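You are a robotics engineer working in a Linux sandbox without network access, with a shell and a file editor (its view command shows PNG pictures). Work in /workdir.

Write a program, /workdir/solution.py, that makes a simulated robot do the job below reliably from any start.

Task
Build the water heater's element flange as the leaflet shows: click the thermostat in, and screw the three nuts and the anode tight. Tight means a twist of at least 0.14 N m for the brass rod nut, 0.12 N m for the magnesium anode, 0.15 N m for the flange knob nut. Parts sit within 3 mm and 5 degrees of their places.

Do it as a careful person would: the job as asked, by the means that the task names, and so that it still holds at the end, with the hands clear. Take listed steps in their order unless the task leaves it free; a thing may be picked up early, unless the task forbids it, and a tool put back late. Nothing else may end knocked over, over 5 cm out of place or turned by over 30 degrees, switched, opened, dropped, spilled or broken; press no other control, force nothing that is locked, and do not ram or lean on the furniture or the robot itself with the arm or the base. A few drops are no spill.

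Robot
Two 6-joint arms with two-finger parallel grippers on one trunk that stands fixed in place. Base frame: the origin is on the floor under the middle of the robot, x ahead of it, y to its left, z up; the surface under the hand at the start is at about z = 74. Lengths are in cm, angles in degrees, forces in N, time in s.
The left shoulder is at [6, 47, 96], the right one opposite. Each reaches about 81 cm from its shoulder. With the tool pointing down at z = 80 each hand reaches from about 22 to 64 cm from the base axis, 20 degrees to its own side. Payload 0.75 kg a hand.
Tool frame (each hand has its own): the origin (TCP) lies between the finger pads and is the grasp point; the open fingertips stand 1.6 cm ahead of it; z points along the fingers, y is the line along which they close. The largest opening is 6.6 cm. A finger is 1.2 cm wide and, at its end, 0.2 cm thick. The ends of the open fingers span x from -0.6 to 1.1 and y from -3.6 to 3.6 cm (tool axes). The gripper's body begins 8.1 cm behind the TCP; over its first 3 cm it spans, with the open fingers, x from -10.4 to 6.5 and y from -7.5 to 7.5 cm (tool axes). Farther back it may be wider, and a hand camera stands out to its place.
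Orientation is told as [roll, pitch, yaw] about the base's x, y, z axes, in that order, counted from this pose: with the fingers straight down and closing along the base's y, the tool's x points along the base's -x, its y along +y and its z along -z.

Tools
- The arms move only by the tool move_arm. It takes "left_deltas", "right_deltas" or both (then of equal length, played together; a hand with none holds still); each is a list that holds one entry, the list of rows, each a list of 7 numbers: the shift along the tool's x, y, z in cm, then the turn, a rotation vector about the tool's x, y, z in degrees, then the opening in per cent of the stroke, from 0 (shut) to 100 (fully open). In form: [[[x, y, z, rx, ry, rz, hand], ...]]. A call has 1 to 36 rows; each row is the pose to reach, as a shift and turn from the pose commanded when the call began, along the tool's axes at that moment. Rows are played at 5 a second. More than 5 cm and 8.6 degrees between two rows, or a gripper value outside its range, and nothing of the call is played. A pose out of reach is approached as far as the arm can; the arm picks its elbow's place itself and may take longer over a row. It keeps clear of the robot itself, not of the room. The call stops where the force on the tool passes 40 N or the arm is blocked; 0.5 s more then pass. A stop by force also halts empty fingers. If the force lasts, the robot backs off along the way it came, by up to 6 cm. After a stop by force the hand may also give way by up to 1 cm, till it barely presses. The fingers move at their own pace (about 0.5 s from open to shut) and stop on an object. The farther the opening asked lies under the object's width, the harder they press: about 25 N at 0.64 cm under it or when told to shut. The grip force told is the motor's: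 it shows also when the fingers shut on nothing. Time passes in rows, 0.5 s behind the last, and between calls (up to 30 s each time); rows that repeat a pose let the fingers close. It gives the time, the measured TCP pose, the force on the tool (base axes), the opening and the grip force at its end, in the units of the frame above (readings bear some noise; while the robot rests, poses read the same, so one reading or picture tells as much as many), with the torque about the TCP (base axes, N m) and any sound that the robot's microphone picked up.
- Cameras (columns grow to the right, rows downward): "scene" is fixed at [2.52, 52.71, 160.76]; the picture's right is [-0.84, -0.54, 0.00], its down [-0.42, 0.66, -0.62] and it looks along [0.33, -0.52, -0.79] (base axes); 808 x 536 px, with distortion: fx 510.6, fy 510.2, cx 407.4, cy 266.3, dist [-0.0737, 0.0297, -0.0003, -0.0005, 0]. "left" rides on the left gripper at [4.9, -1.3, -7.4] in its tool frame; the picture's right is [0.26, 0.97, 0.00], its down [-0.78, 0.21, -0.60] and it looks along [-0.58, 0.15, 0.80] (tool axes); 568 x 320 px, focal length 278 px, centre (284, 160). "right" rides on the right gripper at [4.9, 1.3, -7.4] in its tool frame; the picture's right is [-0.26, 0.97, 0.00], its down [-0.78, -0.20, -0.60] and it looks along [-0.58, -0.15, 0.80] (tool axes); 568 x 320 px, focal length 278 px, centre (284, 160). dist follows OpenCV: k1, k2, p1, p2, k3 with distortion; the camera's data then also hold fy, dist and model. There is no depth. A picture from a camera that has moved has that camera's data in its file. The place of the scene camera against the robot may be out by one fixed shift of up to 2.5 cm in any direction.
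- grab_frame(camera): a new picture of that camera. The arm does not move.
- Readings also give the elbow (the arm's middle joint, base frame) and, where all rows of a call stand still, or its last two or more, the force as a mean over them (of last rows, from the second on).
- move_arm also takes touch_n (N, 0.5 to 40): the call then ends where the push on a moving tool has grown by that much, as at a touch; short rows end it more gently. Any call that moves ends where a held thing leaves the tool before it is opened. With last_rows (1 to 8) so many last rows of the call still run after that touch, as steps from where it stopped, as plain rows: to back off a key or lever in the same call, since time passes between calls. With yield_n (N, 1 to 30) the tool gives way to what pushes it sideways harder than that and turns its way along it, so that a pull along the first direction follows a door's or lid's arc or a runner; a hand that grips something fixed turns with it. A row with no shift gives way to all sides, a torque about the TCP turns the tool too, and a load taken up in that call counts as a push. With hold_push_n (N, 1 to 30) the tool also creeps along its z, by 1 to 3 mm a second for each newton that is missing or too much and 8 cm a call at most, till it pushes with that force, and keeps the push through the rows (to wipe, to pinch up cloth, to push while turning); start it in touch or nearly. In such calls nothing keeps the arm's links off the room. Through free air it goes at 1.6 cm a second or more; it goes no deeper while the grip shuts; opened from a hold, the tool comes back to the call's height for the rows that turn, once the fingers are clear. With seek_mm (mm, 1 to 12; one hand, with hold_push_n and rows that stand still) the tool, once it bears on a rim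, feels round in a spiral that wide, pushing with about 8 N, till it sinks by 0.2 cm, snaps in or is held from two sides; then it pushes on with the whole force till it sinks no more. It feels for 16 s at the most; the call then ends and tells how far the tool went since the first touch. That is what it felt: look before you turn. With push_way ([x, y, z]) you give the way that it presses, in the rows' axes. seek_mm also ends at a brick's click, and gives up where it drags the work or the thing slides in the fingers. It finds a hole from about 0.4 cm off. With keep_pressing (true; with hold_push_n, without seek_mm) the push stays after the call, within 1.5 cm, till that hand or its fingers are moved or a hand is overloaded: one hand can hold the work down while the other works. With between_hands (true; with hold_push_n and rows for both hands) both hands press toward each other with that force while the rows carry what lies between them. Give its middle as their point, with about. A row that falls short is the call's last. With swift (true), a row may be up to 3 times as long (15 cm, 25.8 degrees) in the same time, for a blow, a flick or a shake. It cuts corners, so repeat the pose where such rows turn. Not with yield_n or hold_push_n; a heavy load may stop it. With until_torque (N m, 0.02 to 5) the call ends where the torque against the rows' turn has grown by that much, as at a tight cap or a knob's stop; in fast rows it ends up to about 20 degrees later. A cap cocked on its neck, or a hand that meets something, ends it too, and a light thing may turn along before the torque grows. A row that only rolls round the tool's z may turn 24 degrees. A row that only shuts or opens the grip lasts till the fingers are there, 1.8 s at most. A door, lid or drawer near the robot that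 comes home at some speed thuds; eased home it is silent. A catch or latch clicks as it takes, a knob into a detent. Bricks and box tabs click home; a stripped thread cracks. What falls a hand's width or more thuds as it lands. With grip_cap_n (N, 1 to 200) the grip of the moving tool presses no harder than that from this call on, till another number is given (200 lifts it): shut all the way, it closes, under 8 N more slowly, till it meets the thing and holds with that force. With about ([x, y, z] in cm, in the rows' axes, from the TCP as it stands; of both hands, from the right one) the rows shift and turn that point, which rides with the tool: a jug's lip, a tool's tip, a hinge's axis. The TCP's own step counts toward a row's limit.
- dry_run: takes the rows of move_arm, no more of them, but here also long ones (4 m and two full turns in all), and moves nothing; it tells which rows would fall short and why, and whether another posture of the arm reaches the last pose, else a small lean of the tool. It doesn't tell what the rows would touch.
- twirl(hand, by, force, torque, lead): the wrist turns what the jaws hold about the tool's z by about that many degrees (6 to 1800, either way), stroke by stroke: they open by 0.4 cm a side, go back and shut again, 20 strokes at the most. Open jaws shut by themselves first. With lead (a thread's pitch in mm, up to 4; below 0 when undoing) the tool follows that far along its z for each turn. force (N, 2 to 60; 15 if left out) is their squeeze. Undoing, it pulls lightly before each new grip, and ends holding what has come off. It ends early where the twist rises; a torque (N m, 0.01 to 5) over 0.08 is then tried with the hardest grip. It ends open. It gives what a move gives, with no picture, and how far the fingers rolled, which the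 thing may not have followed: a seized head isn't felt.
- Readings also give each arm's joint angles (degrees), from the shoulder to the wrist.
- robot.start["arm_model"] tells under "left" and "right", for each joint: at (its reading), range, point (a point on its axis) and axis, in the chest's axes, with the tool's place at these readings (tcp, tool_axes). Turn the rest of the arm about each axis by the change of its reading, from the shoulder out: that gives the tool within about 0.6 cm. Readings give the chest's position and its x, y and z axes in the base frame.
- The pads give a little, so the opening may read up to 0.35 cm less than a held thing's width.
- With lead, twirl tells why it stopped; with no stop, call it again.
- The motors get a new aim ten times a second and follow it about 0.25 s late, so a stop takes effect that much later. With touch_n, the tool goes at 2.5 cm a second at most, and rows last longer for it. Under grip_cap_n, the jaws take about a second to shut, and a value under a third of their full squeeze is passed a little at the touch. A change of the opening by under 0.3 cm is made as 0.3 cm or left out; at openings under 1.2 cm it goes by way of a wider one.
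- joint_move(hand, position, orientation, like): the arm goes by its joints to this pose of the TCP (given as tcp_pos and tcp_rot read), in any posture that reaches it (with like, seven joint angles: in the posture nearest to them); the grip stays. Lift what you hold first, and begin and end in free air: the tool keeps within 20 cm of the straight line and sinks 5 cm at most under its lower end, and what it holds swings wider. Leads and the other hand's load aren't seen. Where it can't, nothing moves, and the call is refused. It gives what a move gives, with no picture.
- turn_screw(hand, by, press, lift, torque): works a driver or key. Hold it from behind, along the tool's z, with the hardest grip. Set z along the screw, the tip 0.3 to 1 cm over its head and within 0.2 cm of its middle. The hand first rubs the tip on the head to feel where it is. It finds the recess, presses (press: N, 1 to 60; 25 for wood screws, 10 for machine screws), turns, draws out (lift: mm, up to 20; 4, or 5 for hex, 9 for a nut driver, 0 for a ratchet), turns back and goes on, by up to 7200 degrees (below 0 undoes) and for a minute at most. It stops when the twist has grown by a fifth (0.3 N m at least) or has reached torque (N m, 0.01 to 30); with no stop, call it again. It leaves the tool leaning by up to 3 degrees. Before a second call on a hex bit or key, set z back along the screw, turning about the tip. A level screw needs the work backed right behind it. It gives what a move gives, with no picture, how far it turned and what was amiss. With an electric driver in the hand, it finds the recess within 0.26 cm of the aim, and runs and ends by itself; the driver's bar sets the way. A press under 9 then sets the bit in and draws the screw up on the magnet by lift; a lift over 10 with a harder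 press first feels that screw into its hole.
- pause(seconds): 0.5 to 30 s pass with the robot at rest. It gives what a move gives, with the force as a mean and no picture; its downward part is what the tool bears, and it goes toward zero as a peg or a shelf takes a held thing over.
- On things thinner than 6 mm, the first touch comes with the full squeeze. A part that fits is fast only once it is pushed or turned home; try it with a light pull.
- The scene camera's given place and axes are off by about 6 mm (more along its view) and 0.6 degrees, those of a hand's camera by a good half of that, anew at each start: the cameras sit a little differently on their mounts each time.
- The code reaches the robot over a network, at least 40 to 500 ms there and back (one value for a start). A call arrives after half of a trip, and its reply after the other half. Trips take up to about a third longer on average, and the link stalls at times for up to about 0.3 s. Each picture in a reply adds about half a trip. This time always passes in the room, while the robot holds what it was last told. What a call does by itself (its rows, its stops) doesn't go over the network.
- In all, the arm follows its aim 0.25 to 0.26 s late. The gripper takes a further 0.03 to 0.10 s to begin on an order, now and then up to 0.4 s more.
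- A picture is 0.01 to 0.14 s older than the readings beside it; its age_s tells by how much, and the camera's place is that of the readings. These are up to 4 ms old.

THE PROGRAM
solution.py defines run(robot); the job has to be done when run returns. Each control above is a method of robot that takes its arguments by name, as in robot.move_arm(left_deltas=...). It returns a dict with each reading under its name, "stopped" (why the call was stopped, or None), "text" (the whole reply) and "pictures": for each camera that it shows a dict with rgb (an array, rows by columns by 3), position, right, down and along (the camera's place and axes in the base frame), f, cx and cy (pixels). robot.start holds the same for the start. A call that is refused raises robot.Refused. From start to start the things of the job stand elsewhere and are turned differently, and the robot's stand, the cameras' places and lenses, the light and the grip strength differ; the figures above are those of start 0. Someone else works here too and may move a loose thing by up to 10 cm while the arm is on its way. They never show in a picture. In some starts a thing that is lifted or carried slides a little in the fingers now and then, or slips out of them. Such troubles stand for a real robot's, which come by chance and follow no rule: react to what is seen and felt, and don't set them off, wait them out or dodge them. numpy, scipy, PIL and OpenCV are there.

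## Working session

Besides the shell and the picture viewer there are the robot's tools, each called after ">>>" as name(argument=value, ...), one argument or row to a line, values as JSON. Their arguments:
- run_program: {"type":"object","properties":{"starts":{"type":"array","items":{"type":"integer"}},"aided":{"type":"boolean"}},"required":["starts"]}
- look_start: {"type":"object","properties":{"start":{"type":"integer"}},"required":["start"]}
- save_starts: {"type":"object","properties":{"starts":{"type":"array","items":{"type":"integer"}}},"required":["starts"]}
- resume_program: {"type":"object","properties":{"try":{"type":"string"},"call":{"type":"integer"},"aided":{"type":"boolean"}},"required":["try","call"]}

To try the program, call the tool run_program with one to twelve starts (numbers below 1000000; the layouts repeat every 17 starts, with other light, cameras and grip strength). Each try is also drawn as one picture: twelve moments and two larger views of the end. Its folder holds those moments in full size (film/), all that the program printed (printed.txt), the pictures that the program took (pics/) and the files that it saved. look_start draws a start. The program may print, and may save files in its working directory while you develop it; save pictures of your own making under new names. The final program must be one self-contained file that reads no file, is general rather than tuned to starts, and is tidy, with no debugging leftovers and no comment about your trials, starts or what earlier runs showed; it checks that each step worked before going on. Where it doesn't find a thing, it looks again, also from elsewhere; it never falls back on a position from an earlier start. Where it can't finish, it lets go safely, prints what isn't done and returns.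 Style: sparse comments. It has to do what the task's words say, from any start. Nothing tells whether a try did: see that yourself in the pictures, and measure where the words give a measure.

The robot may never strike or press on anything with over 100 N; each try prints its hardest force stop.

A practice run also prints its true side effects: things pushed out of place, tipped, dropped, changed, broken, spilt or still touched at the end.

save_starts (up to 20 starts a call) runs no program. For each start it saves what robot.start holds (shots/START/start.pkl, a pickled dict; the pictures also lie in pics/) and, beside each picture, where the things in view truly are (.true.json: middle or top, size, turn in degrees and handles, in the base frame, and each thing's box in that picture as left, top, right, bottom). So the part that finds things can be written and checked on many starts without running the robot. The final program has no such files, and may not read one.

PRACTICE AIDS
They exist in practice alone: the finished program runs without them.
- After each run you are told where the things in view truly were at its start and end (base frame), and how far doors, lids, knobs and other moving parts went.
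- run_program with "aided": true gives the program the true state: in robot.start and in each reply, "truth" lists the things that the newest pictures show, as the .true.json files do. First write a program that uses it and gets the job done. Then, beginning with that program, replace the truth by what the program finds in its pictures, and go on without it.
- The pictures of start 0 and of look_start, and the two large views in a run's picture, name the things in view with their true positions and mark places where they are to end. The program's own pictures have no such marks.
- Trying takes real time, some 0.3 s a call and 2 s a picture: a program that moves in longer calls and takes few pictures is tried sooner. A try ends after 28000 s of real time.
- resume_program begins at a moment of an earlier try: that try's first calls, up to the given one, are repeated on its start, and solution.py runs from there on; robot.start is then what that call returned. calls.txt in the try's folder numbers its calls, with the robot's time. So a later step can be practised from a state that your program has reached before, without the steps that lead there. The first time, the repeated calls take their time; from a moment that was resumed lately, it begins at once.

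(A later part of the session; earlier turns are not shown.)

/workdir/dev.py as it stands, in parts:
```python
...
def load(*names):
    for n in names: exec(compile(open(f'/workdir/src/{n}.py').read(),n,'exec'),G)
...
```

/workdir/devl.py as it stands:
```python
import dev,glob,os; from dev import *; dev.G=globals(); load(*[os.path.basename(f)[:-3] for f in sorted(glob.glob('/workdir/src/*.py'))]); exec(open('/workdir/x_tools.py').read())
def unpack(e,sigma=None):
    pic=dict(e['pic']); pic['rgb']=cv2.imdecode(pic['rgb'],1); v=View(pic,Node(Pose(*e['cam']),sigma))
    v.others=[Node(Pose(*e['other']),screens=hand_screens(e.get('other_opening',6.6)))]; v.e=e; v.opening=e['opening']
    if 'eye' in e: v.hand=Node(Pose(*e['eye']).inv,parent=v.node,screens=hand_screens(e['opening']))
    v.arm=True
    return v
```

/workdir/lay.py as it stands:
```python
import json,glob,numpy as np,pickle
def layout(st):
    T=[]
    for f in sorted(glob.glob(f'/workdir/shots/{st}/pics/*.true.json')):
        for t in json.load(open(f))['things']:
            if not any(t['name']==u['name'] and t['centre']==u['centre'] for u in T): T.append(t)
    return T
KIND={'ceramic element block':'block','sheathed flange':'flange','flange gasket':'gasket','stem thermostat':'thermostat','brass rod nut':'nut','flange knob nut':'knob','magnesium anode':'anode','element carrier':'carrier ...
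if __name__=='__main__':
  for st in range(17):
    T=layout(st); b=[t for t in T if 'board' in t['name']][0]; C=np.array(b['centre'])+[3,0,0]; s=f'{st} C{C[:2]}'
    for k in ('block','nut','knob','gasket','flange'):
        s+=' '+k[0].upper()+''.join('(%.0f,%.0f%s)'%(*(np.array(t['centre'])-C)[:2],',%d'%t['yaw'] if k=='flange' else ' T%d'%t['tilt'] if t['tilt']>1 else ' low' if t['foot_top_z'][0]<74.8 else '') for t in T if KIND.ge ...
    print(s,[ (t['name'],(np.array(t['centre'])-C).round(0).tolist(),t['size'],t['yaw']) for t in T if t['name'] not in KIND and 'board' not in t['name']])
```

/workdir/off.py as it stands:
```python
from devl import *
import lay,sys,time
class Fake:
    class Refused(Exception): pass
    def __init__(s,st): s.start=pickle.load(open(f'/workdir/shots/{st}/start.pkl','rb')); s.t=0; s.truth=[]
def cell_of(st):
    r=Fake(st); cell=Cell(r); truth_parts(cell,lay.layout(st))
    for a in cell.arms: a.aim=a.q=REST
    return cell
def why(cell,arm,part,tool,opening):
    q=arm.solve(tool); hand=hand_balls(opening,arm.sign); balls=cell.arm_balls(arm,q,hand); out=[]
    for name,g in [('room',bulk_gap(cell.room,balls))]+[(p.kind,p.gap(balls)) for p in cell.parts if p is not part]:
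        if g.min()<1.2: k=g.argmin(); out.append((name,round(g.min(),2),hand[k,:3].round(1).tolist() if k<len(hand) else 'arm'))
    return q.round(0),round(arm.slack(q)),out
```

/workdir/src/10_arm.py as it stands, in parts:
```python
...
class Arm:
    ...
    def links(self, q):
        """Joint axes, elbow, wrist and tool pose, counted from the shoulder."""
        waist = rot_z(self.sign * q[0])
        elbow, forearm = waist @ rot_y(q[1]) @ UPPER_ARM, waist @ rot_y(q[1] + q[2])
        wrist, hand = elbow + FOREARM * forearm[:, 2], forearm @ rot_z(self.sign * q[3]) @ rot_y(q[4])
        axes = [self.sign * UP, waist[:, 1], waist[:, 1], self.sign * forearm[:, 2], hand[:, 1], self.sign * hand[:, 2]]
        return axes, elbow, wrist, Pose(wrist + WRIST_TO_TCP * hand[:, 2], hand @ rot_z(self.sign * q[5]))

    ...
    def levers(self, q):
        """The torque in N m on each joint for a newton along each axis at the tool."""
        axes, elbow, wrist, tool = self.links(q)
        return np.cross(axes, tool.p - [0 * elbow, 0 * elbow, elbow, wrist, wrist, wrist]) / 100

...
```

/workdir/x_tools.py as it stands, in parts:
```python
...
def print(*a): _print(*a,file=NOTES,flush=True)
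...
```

```bash
cd /workdir && cat > an43.py <<'EOF'
from off import *
from builtins import print
import glob
cell=cell_of(0); rows=[]
for f in sorted(glob.glob('runs/0[23]*/log.pkl')):
    try: L=pickle.load(open(f,'rb'))
    except Exception: continue
    for (n,k,kw,r),(n2,k2,kw2,r2) in zip(L,L[1:]):
        for a in cell.arms:
            s=a.side
            if k=='move_arm'==k2 and s+'_deltas' in kw and s+'_deltas' in kw2 and kw[s+'_deltas'][0][-1][6]==0 and len(kw[s+'_deltas'][0])==2 and 5.0<r[s+'_opening']<5.5 and np.abs(kw[s+'_deltas'][0][-1][:3]).max()<0.01:
                q=np.array(r[s+'_joint angles'])[[0,1,3,4,5,6]]; q2=np.array(r2[s+'_joint angles'])[[0,1,3,4,5,6]]
                lever,out=-a.levers(q)[:,2],np.linalg.norm(a.links(q)[2][:2])/100; upper=lever[1]-lever[2]
                w=7.6*upper+7.5*out+3.7*lever[1]+6.5*lever[1]
                rows.append((w,f[5:17],q[1:3],(q2-q)[[1,2,4]],r2[s+'_tcp_pos'][2]-r[s+'_tcp_pos'][2],np.linalg.norm(kw2[s+'_deltas'][0][-1][:3]),r2[s+'_ft_force'][2],r2['stopped']))
for r in sorted(rows,key=lambda r:r[0]): print('%.1f %s %s %s dz %.1f cmd %.1f F %.0f %s'%r)
EOF
python an43.py | cut -c1-150
```

```text
8.4 027_start43/ [ 22.4 115.7] [-4.2 -1.   1.4] dz 3.2 cmd 5.5 F -11 None
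8.4 028_start64/ [ 34.6 110.2] [-4.6  0.4  1.1] dz 2.9 cmd 4.6 F -11 None
8.7 026_start0/l [ 28.  120.6] [-4.8  0.3 -1.8] dz 2.7 cmd 4.5 F -12 None
8.8 029_start68/ [ 22.6 118.9] [-4.2 -0.6 -1. ] dz 2.8 cmd 5.2 F -11 None
8.8 030_start91/ [ 33.6 122.9] [-5.7  0.7 -2.7] dz 3.0 cmd 4.8 F -12 None
8.8 030_start85/ [ 22.6 118.6] [-4.4 -1.1 -0.6] dz 3.1 cmd 6.0 F -11 None
8.8 030_start99/ [ 18.9 102.4] [-2.8 -2.3  4.8] dz 3.2 cmd 5.3 F -3 None
9.1 029_start77/ [22.3 94.1] [-2.3 -2.8  5. ] dz 3.2 cmd 5.8 F -11 None
9.2 030_start99/ [ 41.8 101.7] [-3.9  0.8  1.3] dz 2.7 cmd 4.6 F -12 None
9.2 029_start76/ [ 26.3 112.2] [-4.  -0.6  0.2] dz 2.8 cmd 5.5 F -12 None
9.2 026_start5/l [ 24.8 119.4] [-4.5 -0.8 -2.7] dz 3.1 cmd 6.4 F -12 None
9.2 030_start89/ [ 31.2 117.1] [-4.8  0.3 -2. ] dz 2.9 cmd 5.4 F -11 None
9.3 030_start93/ [ 36.5 114.2] [-4.4  0.7 -1.2] dz 2.6 cmd 4.7 F -12 None
9.3 026_start7/l [ 25.2 117.7] [-5.7 -1.  -2.6] dz 4.3 cmd 5.4 F -0 stopped in row 5 (right hand): the held thing left the tool; the commanded pose is
9.3 026_start12/ [ 25.4 118.3] [-4.4 -0.5 -3.1] dz 2.8 cmd 5.9 F -12 None
9.3 030_start89/ [ 35.6 115.8] [-5.6  0.7 -2.3] dz 3.4 cmd 5.0 F -2 None
9.4 028_start53/ [21.1 98.5] [-2.5 -2.4  5.1] dz 3.0 cmd 5.9 F -11 None
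9.4 030_start87/ [21.3 98.3] [-2.4 -2.7  5.1] dz 3.0 cmd 6.0 F -11 None
9.5 028_start53/ [42.9 98.5] [-4.2  0.6  0.8] dz 3.0 cmd 5.0 F -11 None
9.5 026_start15/ [ 28.8 118.5] [-5.1  0.2 -3.4] dz 3.1 cmd 5.7 F -11 None
9.6 030_start100 [ 36.6 114.5] [-4.9  0.5 -2. ] dz 3.1 cmd 5.2 F -13 None
9.6 025_start5/l [ 23.9 106.4] [-1.3 -1.   1.3] dz 0.8 cmd 4.0 F -12 None
9.7 029_start80/ [ 37.4 111.9] [-4.8  0.7 -2. ] dz 2.9 cmd 5.0 F -12 None
9.7 025_start12/ [ 24.8 105.3] [-1.3 -0.9  1.4] dz 0.7 cmd 3.8 F -12 None
9.7 030_start87/ [46.1 90.8] [-4.   0.8  1.2] dz 3.0 cmd 4.9 F -11 None
9.7 029_start73/ [ 37.4 112.5] [-5.2  0.6 -2.4] dz 3.3 cmd 5.3 F -12 None
9.7 025_start15/ [ 25.9 103.9] [-1.3 -1.   1.5] dz 0.8 cmd 3.8 F -10 None
9.7 030_start100 [ 30.1 112. ] [-4.4 -0.3 -1.6] dz 3.1 cmd 5.9 F -11 None
9.8 030_start86/ [ 37.4 111.4] [-4.8  0.7 -1.8] dz 3.0 cmd 5.3 F -12 None
9.8 027_start46/ [ 30.  101.8] [-3.6 -1.3  1. ] dz 3.1 cmd 6.1 F -11 None
9.8 029_start75/ [ 37.9 110.6] [-4.9  0.8 -2. ] dz 3.0 cmd 5.1 F -12 None
9.8 029_start77/ [46.6 90.2] [-4.   0.6  1.1] dz 3.2 cmd 5.3 F -11 None
9.9 030_start89/ [29.4 84.5] [-2.3 -2.7  4.2] dz 3.2 cmd 6.2 F -11 None
10.1 027_start43/ [46.3 81.1] [-3.7  0.3  1.3] dz 3.1 cmd 5.5 F -10 None
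10.2 027_start37/ [ 31.7 101.8] [-4.3 -1.5 -0.4] dz 4.3 cmd 6.5 F 0 stopped in row 4 (right hand): the held thing left the tool; the commanded pose is
10.2 028_start64/ [30.4 83.3] [-2.  -3.   4.8] dz 3.1 cmd 6.0 F -12 None
10.2 030_start90/ [46.4 91. ] [-4.2  0.9  0.4] dz 3.0 cmd 5.2 F -11 None
10.3 030_start90/ [26.3 89.7] [-2.1 -3.3  5.3] dz 3.3 cmd 6.9 F -11 None
10.4 030_start96/ [ 39.4 107. ] [-4.7  1.  -2.5] dz 2.9 cmd 5.4 F -13 None
10.5 030_start95/ [27.9 92.9] [-2.7 -2.5  4.7] dz 3.2 cmd 6.9 F -10 None
10.5 030_start95/ [47.2 89.5] [-4.3  0.9  0.3] dz 3.2 cmd 5.5 F -12 None
10.6 030_start88/ [47.1 98.3] [-4.2  1.  -1.5] dz 2.7 cmd 5.3 F -13 None
10.9 028_start62/ [49.6 83.1] [-4.   1.2 -0.5] dz 2.7 cmd 5.1 F -11 None
10.9 026_start13/ [46.4 63.7] [-2.3 -1.8  3. ] dz 2.9 cmd 5.8 F -11 None
11.0 025_start13/ [47.3 63.3] [-0.3 -1.8  2.7] dz 1.2 cmd 3.7 F -10 None
11.0 027_start37/ [40.7 83.5] [-3.2 -1.1  0.9] dz 3.1 cmd 6.6 F -10 None
11.3 028_start62/ [34.4 81.3] [-2.1 -3.   4.3] dz 3.3 cmd 7.2 F -11 None
11.4 030_start96/ [34.5 80.5] [-0.3 -2.3  4.2] dz 1.1 cmd 6.9 F -15 None
11.4 030_start96/ [34.1 74.1] [ 0.  -0.1  1. ] dz -0.1 cmd 1.9 F -9 None
11.6 025_start13/ [31.3 75.2] [0.  0.  0.1] dz -0.0 cmd 0.0 F 1 None
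12.0 027_start46/ [34.1 60.3] [  1.9 -13.    8.8] dz 4.7 cmd 5.0 F -10 None
12.3 027_start46/ [35.8 52.4] [ 2.2 -9.8  6.4] dz 2.8 cmd 2.6 F -10 None
12.3 027_start46/ [38.1 45.5] [  3.8 -11.7   6.9] dz 2.2 cmd 2.3 F -12 None
12.4 027_start46/ [42.7 33.1] [-0.5  2.4 -2.2] dz -0.4 cmd 2.0 F 8 None
12.5 027_start46/ [38.1 46.7] [ 3.5 -8.1  5.2] dz 0.3 cmd 1.4 F -10 None
12.6 027_start46/ [41.7 42.7] [ 10.9 -29.9  15.3] dz 4.6 cmd 4.3 F -6 None
12.7 027_start46/ [42.2 36.2] [ 1.5 -4.   2.9] dz 0.4 cmd 0.9 F -11 None
12.7 027_start46/ [54.8 24.5] [ 1.3 -2.4  1.1] dz -0.1 cmd 1.0 F -0 None
12.7 027_start46/ [51.5 22.8] [ 3.3 -6.9  2.7] dz 0.2 cmd 0.3 F -8 None
12.8 027_start46/ [54.1 27. ] [-1.1  2.5 -1.5] dz -0.0 cmd 1.1 F 2 None
12.9 027_start37/ [51.4 29.2] [-0.1  0.4 -0.3] dz 0.0 cmd 2.6 F -0 None
```

```bash
cd /workdir && cat > an44.py <<'EOF'
from off import *
from builtins import print
import glob
cell=cell_of(0)
for f in sorted(glob.glob('runs/0[23][0789]*/log.pkl')):
    try: L=pickle.load(open(f,'rb'))
    except Exception: continue
    out=[]
    for (n,k,kw,r) in L:
        for a in cell.arms:
            s=a.side
            if k=='move_arm' and s+'_deltas' in kw and kw[s+'_deltas'][0][-1][6]==0 and 5.0<r[s+'_opening']<5.5:
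                q=np.array(r[s+'_joint angles'])[[0,1,3,4,5,6]]
                lever,o=-a.levers(q)[:,2],np.linalg.norm(a.links(q)[2][:2])/100; upper=lever[1]-lever[2]
                out.append('%.1f%s'%(7.6*upper+7.5*o+3.7*lever[1]+6.5*lever[1],'*' if r['stopped'] else ''))
    if out: print(f[5:17],' '.join(out[:26]))
EOF
python an44.py | cut -c1-170
```

```text
027_start37/ 10.2 11.0 10.9 12.8 12.9 12.9 13.0 12.9 12.9 12.9 12.9* 12.9 12.9 12.9 12.9 12.9 12.8 12.8 12.9 12.9 12.9 12.9 12.9 12.9 12.9 12.9
027_start43/ 8.4 8.2 9.0 9.2 9.4 9.4 9.4 10.1 10.0 12.0 12.0 12.1 12.1 12.0 12.0 12.0 12.0 12.0 12.0 11.9 12.0 12.0 12.1 12.2 12.2 12.2
027_start46/ 9.8 9.7 12.1 12.0* 12.0 12.2 12.3 12.3* 12.3 12.4 12.3* 12.3 12.5 12.4* 12.4 12.4 12.7* 12.7 12.8 12.5* 12.5 12.7 12.6* 12.6 12.9 12.7*
028_start53/ 9.4 9.3 9.7 9.8 9.8 9.8 9.5 9.4 10.9 11.0 11.0 11.0 10.9 10.9 11.0 11.1 11.1 11.2 11.4 11.5 11.5 11.5
028_start62/ 11.3 11.3 10.9 11.1 11.0 11.0 10.9 10.8 12.2 12.2 12.2 12.3 12.3 12.3 12.3 12.4 12.4 12.6 12.6 12.7 12.7
028_start64/ 10.2 10.2 7.7 7.9 7.9 7.9 8.4 8.2 10.9 10.6 10.6 10.7 11.0 11.0 11.2 11.3 11.4 11.4 11.4
029_start68/ 8.8 8.6 11.0 10.8 10.8 10.8 10.8 10.8 10.8 11.1 11.3 11.4 11.5 11.6 11.5 11.5
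029_start73/ 9.7 9.6 11.5 11.3 11.3 11.3 11.3 11.6 11.8 11.7 11.9 12.0 12.0 12.0
029_start75/ 9.8 9.7 11.5 11.2 11.3 11.3 11.2 11.3 11.3 11.3 11.3 11.3 11.3 11.3 11.3 11.8 11.9 11.9 12.1 12.1 12.1 12.1
029_start76/ 9.2 9.0 11.0 10.7 10.7 10.7 10.7 10.8 11.1 11.3 11.3 11.4 11.5 11.5 11.5 11.5
029_start77/ 9.1 9.1 9.6 9.6 9.7 9.7 9.8 9.8 11.2 11.3 11.4 11.3 11.3 11.2 11.2 11.2 11.3 11.2 11.2 11.2 11.2 11.2 11.2 11.2 11.4 11.5
029_start80/ 9.7 9.5 11.5 11.3 11.3 11.3 11.3 11.7 11.8 11.8 12.0 12.0 12.0 12.0
030_start100 9.7 9.6 10.3 10.4 10.4 10.4 9.6 9.5 11.6 11.7 11.7 11.7 11.7 11.8 11.8 11.9 12.1 12.1 12.2 12.2
030_start85/ 8.8 8.7 11.0 10.8 10.7 10.7 10.7 10.8 10.8 11.1 11.3 11.3 11.4 11.5 11.5 11.5
030_start86/ 9.8 9.6 11.5 11.3 11.4 11.4 11.6 11.7 11.8 11.9 12.0 12.0 12.0
030_start87/ 9.4 9.3 9.5 9.6 9.5 9.5 9.7 9.6 11.1 11.2 11.1 11.2 11.1 11.1 11.2 11.3 11.3 11.4 11.5 11.6 11.6 11.6
030_start88/ 10.6 10.6 12.4 12.2 12.2 12.2 12.5 12.6 12.6 12.7 12.8 12.8 12.8
030_start89/ 9.9 9.9 10.1 10.6 10.5 10.5 9.3 9.2 9.2 9.0 11.5 11.4 11.4 11.4 11.5 11.5 11.4 11.4 11.4 11.6 11.7 11.7 11.8 11.9 12.0 12.0
030_start90/ 10.3 10.2 10.3 10.4 10.4 10.4 10.2 10.1 11.4 11.5 11.5 11.6 11.6 11.5 11.6 11.6 11.5 11.5 11.6 11.7 11.9 11.9 12.0 12.0
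030_start91/ 8.8 8.6 10.6 10.4 10.5 10.4 10.3 10.4 10.4 10.4 10.4 10.5 10.4 10.5 10.9 10.9 11.0 11.2 11.3 11.3 11.3
030_start93/ 9.3 9.1 10.6 10.6 10.6 10.6 10.7 10.7 10.9 10.9 11.0 11.1 11.2 11.3 11.3
030_start95/ 10.5 10.4 10.4 10.5 10.5 10.5 10.5 10.4 11.7 11.8 11.8 11.8 11.8 11.8 11.9 11.9 12.1 12.2 12.2 12.2
030_start96/ 11.4 11.4 11.4* 11.4 11.4 10.8 10.5 10.5 10.5 10.5 10.5 12.4 9.4 9.6 9.2 9.4 9.1 9.1 9.1 9.2 9.3 9.0 9.1 9.1 9.4 8.8
030_start99/ 8.8 8.7 8.2 8.4 8.5 8.5 8.5 9.2 9.0 11.5 11.4 11.4 11.4 11.4 11.5 11.7 11.9 11.9 12.1 12.1 12.2 12.2
```

```bash
cd /workdir && cat > an44.py <<'EOF'
from off import *
from builtins import print
import glob
cell=cell_of(0)
for f in sorted(glob.glob('runs/0[23][0789]*/log.pkl')):
    try: L=pickle.load(open(f,'rb'))
    except Exception: continue
    out=[]; prev={}
    for (n,k,kw,r) in L:
        for a in cell.arms:
            s=a.side
            if k!='grab_frame': q=np.array(r[s+'_joint angles'])[[0,1,3,4,5,6]]
            if k=='move_arm' and s+'_deltas' in kw and kw[s+'_deltas'][0][-1][6]==0 and 5.0<r[s+'_opening']<5.5:
                lever,o=-a.levers(q)[:,2],np.linalg.norm(a.links(q)[2][:2])/100; upper=lever[1]-lever[2]
                w=7.6*upper+7.5*o+3.7*lever[1]+6.5*lever[1]
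                if w>10.6: out.append('%.1f:%+.1f%s'%(w,q[1]-prev[s][1],'*' if r['stopped'] else '')); last=(q[1:3],upper,o,lever[1])
            if k!='grab_frame': prev[s]=q
    if out: print(f[5:17],last[0],'%.2f %.2f %.2f'%last[1:],' '.join(out[:11]))
EOF
python an44.py | cut -c1-200; grep -h -A8 "held.*yaw" runs/030_start{88,95,100,89}/notes.txt | awk '/over/ && /1[78]\.[0-9]+ /{f=3} f>0{print; f--}' | cut -c1-130 | head -30
```

```text
027_start37/ [51.1 40.2] 0.27 0.57 0.63 11.0:+0.0 10.9:-3.2 12.8:+4.2 12.9:+2.8 12.9:+0.3 13.0:+9.5 12.9:+0.2 12.9:+0.1 12.9:-0.2 12.9:-3.0* 12.9:-0.1
027_start43/ [48.8 67.5] 0.26 0.53 0.61 12.0:-2.3 12.0:-0.2 12.1:-0.1 12.1:-0.1 12.0:-0.1 12.0:-0.1 12.0:-0.1 12.0:+0.0 12.0:-0.1 12.0:-0.1 11.9:+0.0
027_start46/ [53.  29.5] 0.28 0.57 0.62 12.1:+7.3 12.0:+0.2* 12.0:+0.1 12.2:+1.9 12.3:+0.1 12.3:-0.4* 12.3:+0.1 12.4:+2.2 12.3:-0.1* 12.3:+0.1 12.5:+3.8
028_start53/ [41. 94.] 0.24 0.45 0.62 10.9:-16.4 11.0:+1.5 11.0:-0.1 11.0:+0.3 10.9:-0.8 10.9:+0.0 11.0:+2.3 11.1:+2.1 11.1:-0.2 11.2:+2.2 11.4:+6.6
028_start62/ [46.7 79.3] 0.26 0.50 0.68 11.3:+0.1 11.3:-2.1 10.9:+0.2 11.1:+1.2 11.0:+0.4 11.0:+0.0 10.9:+0.3 10.8:-4.0 12.2:-14.8 12.2:+1.7 12.2:+0.0
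028_start64/ [36.  93.1] 0.22 0.46 0.62 10.9:-8.1 10.7:+1.9 11.0:+3.9 11.0:-0.9 11.2:+2.3 11.3:+5.5 11.4:+2.6 11.4:+1.0 11.4:+0.0
029_start68/ [32.9 86.6] 0.21 0.47 0.62 11.0:+2.4 10.8:-1.2 10.8:-0.1 10.8:+0.6 10.8:-0.1 10.8:+0.3 10.8:+1.0 11.1:+3.3 11.3:+0.8 11.4:+1.6 11.5:+3.9
029_start73/ [40.  85.5] 0.24 0.48 0.65 11.5:-7.5 11.3:+0.0 11.3:+0.1 11.3:+0.1 11.3:+2.0 11.6:+3.7 11.8:-0.2 11.7:+0.5 11.9:+5.4 12.0:+2.5 12.0:+0.9
029_start75/ [41.6 83.1] 0.24 0.49 0.65 11.5:-7.6 11.2:+0.0 11.3:+0.4 11.3:+0.0 11.2:-0.1 11.3:-0.1 11.3:-0.1 11.3:+0.4 11.3:+0.0 11.3:+0.0 11.3:+0.4
029_start76/ [33.  84.9] 0.21 0.48 0.61 11.0:-1.4 10.7:-0.8 10.7:-0.2 10.7:+0.8 10.7:+0.1 10.8:+1.0 11.1:+3.5 11.3:+1.2 11.3:+0.3 11.4:+3.7 11.5:+1.1
029_start77/ [41.8 81.4] 0.24 0.50 0.62 11.2:-16.1 11.3:+1.2 11.4:+0.7 11.3:-0.1 11.3:-0.1 11.2:-0.1 11.2:-0.1 11.2:-0.1 11.3:+0.0 11.2:-0.2 11.2:+0.0
029_start80/ [41.1 84.9] 0.24 0.48 0.64 11.5:-7.2 11.3:+0.3 11.3:+0.0 11.3:+0.1 11.3:+2.0 11.7:+4.1 11.8:+0.0 11.8:+0.8 12.0:+4.8 12.0:+2.6 12.0:+0.9
030_start100 [44. 87.] 0.25 0.48 0.66 11.6:-5.1 11.7:+1.7 11.7:+0.2 11.7:+0.0 11.7:+1.9 11.8:+2.0 11.8:+0.0 11.9:+2.3 12.1:+5.5 12.1:+2.5 12.2:+1.2
030_start85/ [33.2 88.4] 0.21 0.47 0.62 11.0:+2.5 10.8:-0.6 10.7:-1.0 10.7:+0.3 10.7:+0.5 10.8:+0.3 10.8:+0.9 11.1:+3.8 11.3:+0.4 11.3:+1.1 11.4:+4.4
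030_start86/ [41.8 86.5] 0.24 0.48 0.64 11.5:-7.3 11.3:+0.7 11.4:+0.2 11.4:+1.9 11.6:+2.7 11.7:+0.0 11.8:+2.2 11.9:+5.2 12.0:+2.6 12.0:+0.9 12.0:+0.0
030_start87/ [42.5 88.5] 0.25 0.47 0.61 11.1:-15.9 11.2:+0.9 11.1:+0.0 11.2:+0.0 11.1:-0.1 11.1:-0.1 11.2:+2.0 11.3:+1.7 11.3:-0.3 11.4:+2.8 11.5:+5.7
030_start88/ [52.  73.8] 0.27 0.52 0.67 10.6:+0.0 12.4:-8.6 12.2:+1.0 12.2:+0.0 12.2:+1.6 12.5:+3.8 12.6:+0.0 12.6:+2.1 12.7:+5.6 12.8:+2.5 12.8:+1.1
030_start89/ [41.2 84.2] 0.24 0.49 0.64 11.5:-0.5 11.4:+0.6 11.4:-0.1 11.4:+0.0 11.5:+0.2 11.5:+0.1 11.4:-0.1 11.4:+0.0 11.4:+0.4 11.6:+3.3 11.7:-0.1
030_start90/ [43.5 88.7] 0.25 0.47 0.64 11.4:-17.1 11.5:+1.6 11.5:+0.2 11.6:+0.5 11.6:+0.0 11.5:+0.0 11.6:-0.1 11.6:+0.0 11.5:+0.7 11.5:+1.6 11.6:-0.1
030_start91/ [37.6 97.4] 0.23 0.44 0.61 10.6:-9.5 10.9:+4.2 10.9:-0.3 11.0:+2.7 11.2:+6.2 11.3:+2.5 11.3:+1.2 11.3:+0.0
030_start93/ [38.5 95.3] 0.23 0.45 0.60 10.6:-12.5 10.6:+0.3 10.7:+0.5 10.7:+2.2 10.9:+2.2 10.9:-0.1 11.0:+2.1 11.1:+6.1 11.2:+2.7 11.3:+1.3 11.3:+0.1
030_start95/ [44.3 86.7] 0.25 0.48 0.66 11.7:-15.8 11.8:+1.7 11.8:+0.3 11.8:+0.0 11.8:+1.6 11.8:+1.2 11.9:+0.3 11.9:+2.3 12.1:+6.0 12.2:+2.4 12.2:+1.5
030_start96/ [46.1 80.6] 0.26 0.50 0.69 11.4:+0.0 11.4:-0.3 11.4:-0.1* 11.4:+0.0 11.4:+0.0 10.8:-4.4 12.4:+27.9 12.2:-4.7 12.2:+1.2 12.2:+0.1 12.3:+1.9
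030_start99/ [45.1 84.9] 0.25 0.48 0.65 11.5:-11.9 11.4:+0.4 11.4:+0.8 11.4:-0.1 11.4:+0.0 11.5:+1.6 11.7:+3.7 11.9:+0.1 11.9:+2.9 12.1:+5.6 12.1:+2.5
 229 #124/33 over 0.59 err [ 0.02  0.09 -0.12] yaw 89.5/-2.0 lean 1.5/0 [ 0.2  -0.14 17.38 -1.43  0.28 -0.55]
 237 #129/35 align 0.70 err [ 0.05  0.08 -0.07] yaw 89.7/-2.0 lean 0.3/2 [ 0.12 -0.02 14.83  0.24  0.2  -0.3 ]
 244 #134/37 align 0.65 err [-0.    0.1  -0.13] yaw 89.7/-2.0 lean 0.4/2 [ 0.07  0.11 14.77  0.28  0.22 -0.3 ]
 828 #404/125 over 0.67 err [ 0.15  0.04 -0.06] yaw -4.0/-4.0 lean 6.2/6 [ 0.5   1.49 17.89  5.66 -2.52 -4.02]
 834 #408/127 align 0.68 err [ 0.13  0.04 -0.05] yaw 0.2/0.0 lean 6.0/6 [-0.02  0.11 15.2   5.71 -1.76  0.16]
 840 #412/129 stage 0.76 err [ 0.14  0.08 -0.12] yaw -0.9/-1.0 lean 2.8/3 [ 0.19  0.16 10.29  2.8  -0.35 -0.93]
 914 #448/146 over 0.97 err [ 0.11  0.1  -0.14] yaw 159.1/24.0 lean 1.4/1 [-0.35 -0.19 17.81 -0.33  1.37 -0.89]
 919 #452/148 align 0.99 err [ 0.09  0.11 -0.1 ] yaw 160.1/25.0 lean 0.3/0 [-0.35 -0.27 15.45 -0.21 -0.24  0.12]
 924 #455/150 over 0.90 err [ 0.06 -0.02 -0.12] yaw 160.5/25.0 lean 0.5/0 [-0.39 -0.3   2.33 -0.41 -0.23  0.49]
 189 #85/18 over 0.71 err [ 0.09 -0.08 -0.07] yaw -79.8/101.0 lean 0.1/0 [ 0.29  0.12 17.43 -0.09 -0.01  0.24]
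 197 #90/20 align 0.70 err [ 0.07 -0.07 -0.01] yaw -79.9/101.0 lean 0.3/1 [ 0.07  0.14 14.89  0.23 -0.16  0.06]
 203 #94/22 align 0.66 err [ 0.08 -0.09  0.06] yaw -80.0/101.0 lean 0.3/1 [ 0.08  0.11 14.86  0.09 -0.24 -0.01]
 759 #345/111 over 0.66 err [ 0.08  0.01 -0.06] yaw 0.7/0.0 lean 0.9/0 [-0.43  0.06 17.35 -0.41  0.8   0.71]
 765 #349/113 align 0.70 err [ 0.07  0.06 -0.05] yaw -0.2/-1.0 lean 0.3/0 [ 0.13  0.15 15.45 -0.05  0.33 -0.2 ]
 769 #352/115 align 0.68 err [ 0.    0.07 -0.11] yaw -0.3/-1.0 lean 0.2/0 [ 0.08  0.07 15.09 -0.03  0.2  -0.32]
 837 #388/133 over 0.92 err [ 0.04  0.05 -0.07] yaw -89.8/-68.0 lean 0.4/0 [-0.25 -0.15 17.78 -0.07  0.41  0.16]
 842 #392/135 align 0.93 err [ 0.02  0.04 -0.02] yaw -89.7/-67.0 lean 0.2/1 [-0.37 -0.25 15.53 -0.19 -0.07  0.34]
 848 #395/137 over 0.88 err [ 0.07 -0.03 -0.09] yaw -90.1/-68.0 lean 0.8/1 [-0.32 -0.23  2.46 -0.5  -0.68 -0.11]
 832 #375/114 over 0.67 err [-0.02  0.04 -0.03] yaw 0.8/0.0 lean 1.1/1 [ 0.16  0.08 18.17  1.06  0.12  0.75]
 840 #380/116 align 0.71 err [-0.02  0.03 -0.04] yaw -0.7/-1.0 lean 0.7/1 [ 0.04 -0.1  15.36  0.48 -0.44 -0.7 ]
 847 #384/118 stage 0.70 err [-0.03  0.09 -0.  ] yaw -1.2/-2.0 lean 0.4/1 [-0.07 -0.08 10.7   0.22 -0.39 -1.23]
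 908 #416/134 over 0.88 err [-0.17  0.04 -0.05] yaw -41.0/195.0 lean 1.0/1 [-0.44 -0.11 18.1  -0.9   0.49 -1.01]
 914 #420/136 align 0.90 err [-0.06  0.07 -0.09] yaw -40.3/197.0 lean 0.3/1 [-0.33 -0.27 15.56 -0.31 -0.16 -0.31]
 919 #423/138 over 0.90 err [-0.07 -0.01 -0.05] yaw -39.4/197.0 lean 0.8/1 [-0.44 -0.36  2.4  -0.64 -0.4   0.61]
 227 #104/23 over 0.68 err [ 0.1  -0.09 -0.08] yaw 30.0/117.0 lean 0.2/0 [ 0.01  0.21 17.22  0.21 -0.13 -0.03]
 239 #110/25 align 0.72 err [ 0.06 -0.08 -0.06] yaw 30.0/117.0 lean 0.6/1 [ 0.05  0.02 14.94  0.17  0.58  0.02]
 242 #111/25 plain [ 0.08 -0.04 13.58  0.05  0.36 -0.08] 4.51 F[0.8, -1.3, 2.6] M[0.14, 0.09, -0.04]
 937 #413/128 over 0.71 err [ 0.08 -0.07 -0.13] yaw 1.7/2.0 lean 4.0/5 [ 0.83  0.62 17.99  2.11 -3.41  1.7 ]
 949 #419/130 align 0.69 err [ 0.05 -0.   -0.13] yaw -0.5/0.0 lean 5.1/5 [ 0.41  0.12 15.5   1.62 -4.82 -0.53]
 958 #424/132 align 0.68 err [ 0.14 -0.01 -0.16] yaw -0.5/0.0 lean 5.0/5 [ 0.09  0.05 15.17  1.22 -4.82 -0.47]
```

```bash
cd /workdir && cat > an41.py <<'EOF'
import sys,pickle,numpy as np
from scipy.spatial.transform import Rotation as R
KIND={'brass rod nut':'nut','flange knob nut':'knob','magnesium anode':'anode'}
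def Mz(r,side):
    F,M=np.array(r[side+'_ft_force']),np.array(r[side+'_moment'])
    Rm=R.from_euler('xyz',r[side+'_tcp_rot'],degrees=True).as_matrix()@np.diag([-1,1,-1.])
    return round(100*(M+np.cross(-Rm@[0.3,0,1.0]/100,F))[2])
for f in sys.argv[2:]:
    L=pickle.load(open(f+'/log.pkl','rb')); T={}; out=[]; last=None
    for i,(n,k,kw,r) in enumerate(L):
        for t in r.get('truth',[]) or []:
            if t['name'] in KIND and t['centre'][2]>79: T[(KIND[t['name']],round(t['centre'][1]/5))]=t
        if 'until_torque' in kw:
            side='left' if 'left_deltas' in kw else 'right'; p=np.array(r[side+'_tcp_pos'])
            key,t=min(T.items(),key=lambda kt:np.linalg.norm(np.array(kt[1]['centre'])+[0,0,8*(kt[0][0]=='anode')]-p))
            if key[0] not in sys.argv[1]: continue
            if (key[0],side)!=last: out.append('\n  %s %s:'%(key[0],side)); last=(key[0],side)
            b=L[i-1][3]; do=round(100*(r[side+'_opening']-b[side+'_opening']))
            out.append('%d>%d%s%s'%(Mz(b,side),Mz(r,side),'' if kw['until_torque']<0.3 else 'T','*' if r['stopped'] else '')+('(%+d)'%do if abs(do)>1 else ''))
    print(f[-3:],' '.join(out))
EOF
python an41.py anode runs/030_start{86,87,89,95,99}; python an41.py knob,nut runs/030_start{88,90,91,95,86,96}
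```

```text
t86 
  anode right: -14>11 1>13(+2) -13>15 -4>15 -13>16 -11>18 -19>16 -9>15 -13>14 -4>13 -14>12 -2>15 1>17 -14>15 -1>29 -3>-12*(-2) 12>10T -29>-3*(-2)
t87 
  anode left: 7>16 4>13 -17>13 -18>15 -14>16 -14>16 -11>15 -15>15 -15>16 -14>18 9>15 -17>17 -18>13 20>14 -1>43 -17>-35* -6>42T -20>49 -11>-33* 5>41T -24>45 -22>-34* -10>46T -9>45 -17>-31* 4>41T 3>-32*
t89 
  anode right: -13>16 12>17 -13>16(+3) 10>17 9>15 -15>13 2>17 -7>16(+3) -13>16 -13>17 -3>15 8>19 -10>12 14>17 11>27 -19>30 15>31 0>31 -21>-17* -20>34T 17>31 -17>34 15>33 6>34 8>33 10>35 1>-25* 10>36T
t95 
  anode right: -13>19 -11>17 -8>15 -7>17 -6>15 -14>19 -16>19 -4>16(+2) -13>17 -16>17 -16>15 -15>16 -13>15 -8>15 -16>-30*(-2) -19>39T 0>36 10>39(+2) 3>-9*(+6) 4>36T(+2) 5>39 3>33(+2) 11>-24*(+4) -2>32T -9>-26*(+2)
t99 
  anode right: -19>17(+2) -22>18 11>18 2>20 -21>19(+2) 9>18 2>21 -19>15 -11>15 -12>18 8>17(+2) 13>18 4>15 7>18(+2) -8>-27*(+2) -16>41T(+2) -41>41(+2) 1>-19* -9>39T(+2) -2>-7*
t88 
  nut left: -14>11 -5>14 -8>12 -12>13 6>-7 -12>15(-9) -8>23(-15) 7>-9*(-15) 4>29T(+15) -22>36(+12) -18>-13*(-3) -17>29T(+9) -21>-7*(-6) 
  knob left: 0>13 -5>-28*(-6) 2>37T(+15) -4>-27*(-3) 
  knob right: -10>0(-3) -10>32(+3) -21>9(-32) -17>36 -13>-26*(-12) -17>34T -17>38 -14>39 -16>40 -17>-25*(-12) -16>42T -17>-28*(-12)
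t90 
  nut right: -7>9 2>11 -15>33(-9) -6>-35*(-15) 18>18T 11>-17* 
  knob left: 8>18 4>17 -1>-34* -7>-38T*(-16) 
  knob right: 1>-32* -8>11T(+2) -20>28(+15) -5>-26* -18>30T(+12) -17>-2*(+3)
t91 
  nut right: -13>13 -16>15 -18>17 -7>12 -13>15 -17>21(-16) 1>-18*(-16) 4>-1T*(-233) -12>25(+3) -17>-16* -10>30T(+13) -20>32(+13) -15>27(+12) -21>28(+11) -30>-15*(-4) -20>26T(+12) -14>-2* 
  knob left: 2>15 -6>21 -8>21 -4>30(+4) -4>26(-45) -6>-24*(-4) -15>43T(-78) -14>43(-64) -15>37(-54) -5>34(-51) -2>-25*(-9) -9>-21T*(-6) 
  knob right: -10>13 -5>44(+2) -14>-33*(-17) -11>-22T*(-16)
t95 
  nut left: -12>39(+4) -17>-15*(-16) -19>34T(-16) -23>-18*(-16) 
  knob left: 4>-42*(-14) 14>-21T*(-2) 
  knob right: -11>5 -14>1 -13>16(-9) -15>0(-6) 1>8 -7>9 -9>8(+5) 23>8(+5) 1>-11* 6>0T*(-6)
t86 
  nut right: -4>14 -13>17(-2) -8>-13* -16>20T(-7) -7>-12*(-15) 
  knob left: -8>-32*(-10) -12>-21T*(-15) 
  knob right: -5>-25*(-10) -18>-27T*(-13)
t96 
  nut left: 1>11 -2>11 9>12 4>15(-6) -6>-16* 1>-17T*(-4) 
  knob left: -5>8 -3>16 -2>13(-2) 2>22 -8>-23*(-7) -8>-27* 2>-25T*(-15) 
  knob right: -19>8(-2) -3>10 -16>-24*(-15) -5>-8T*
```

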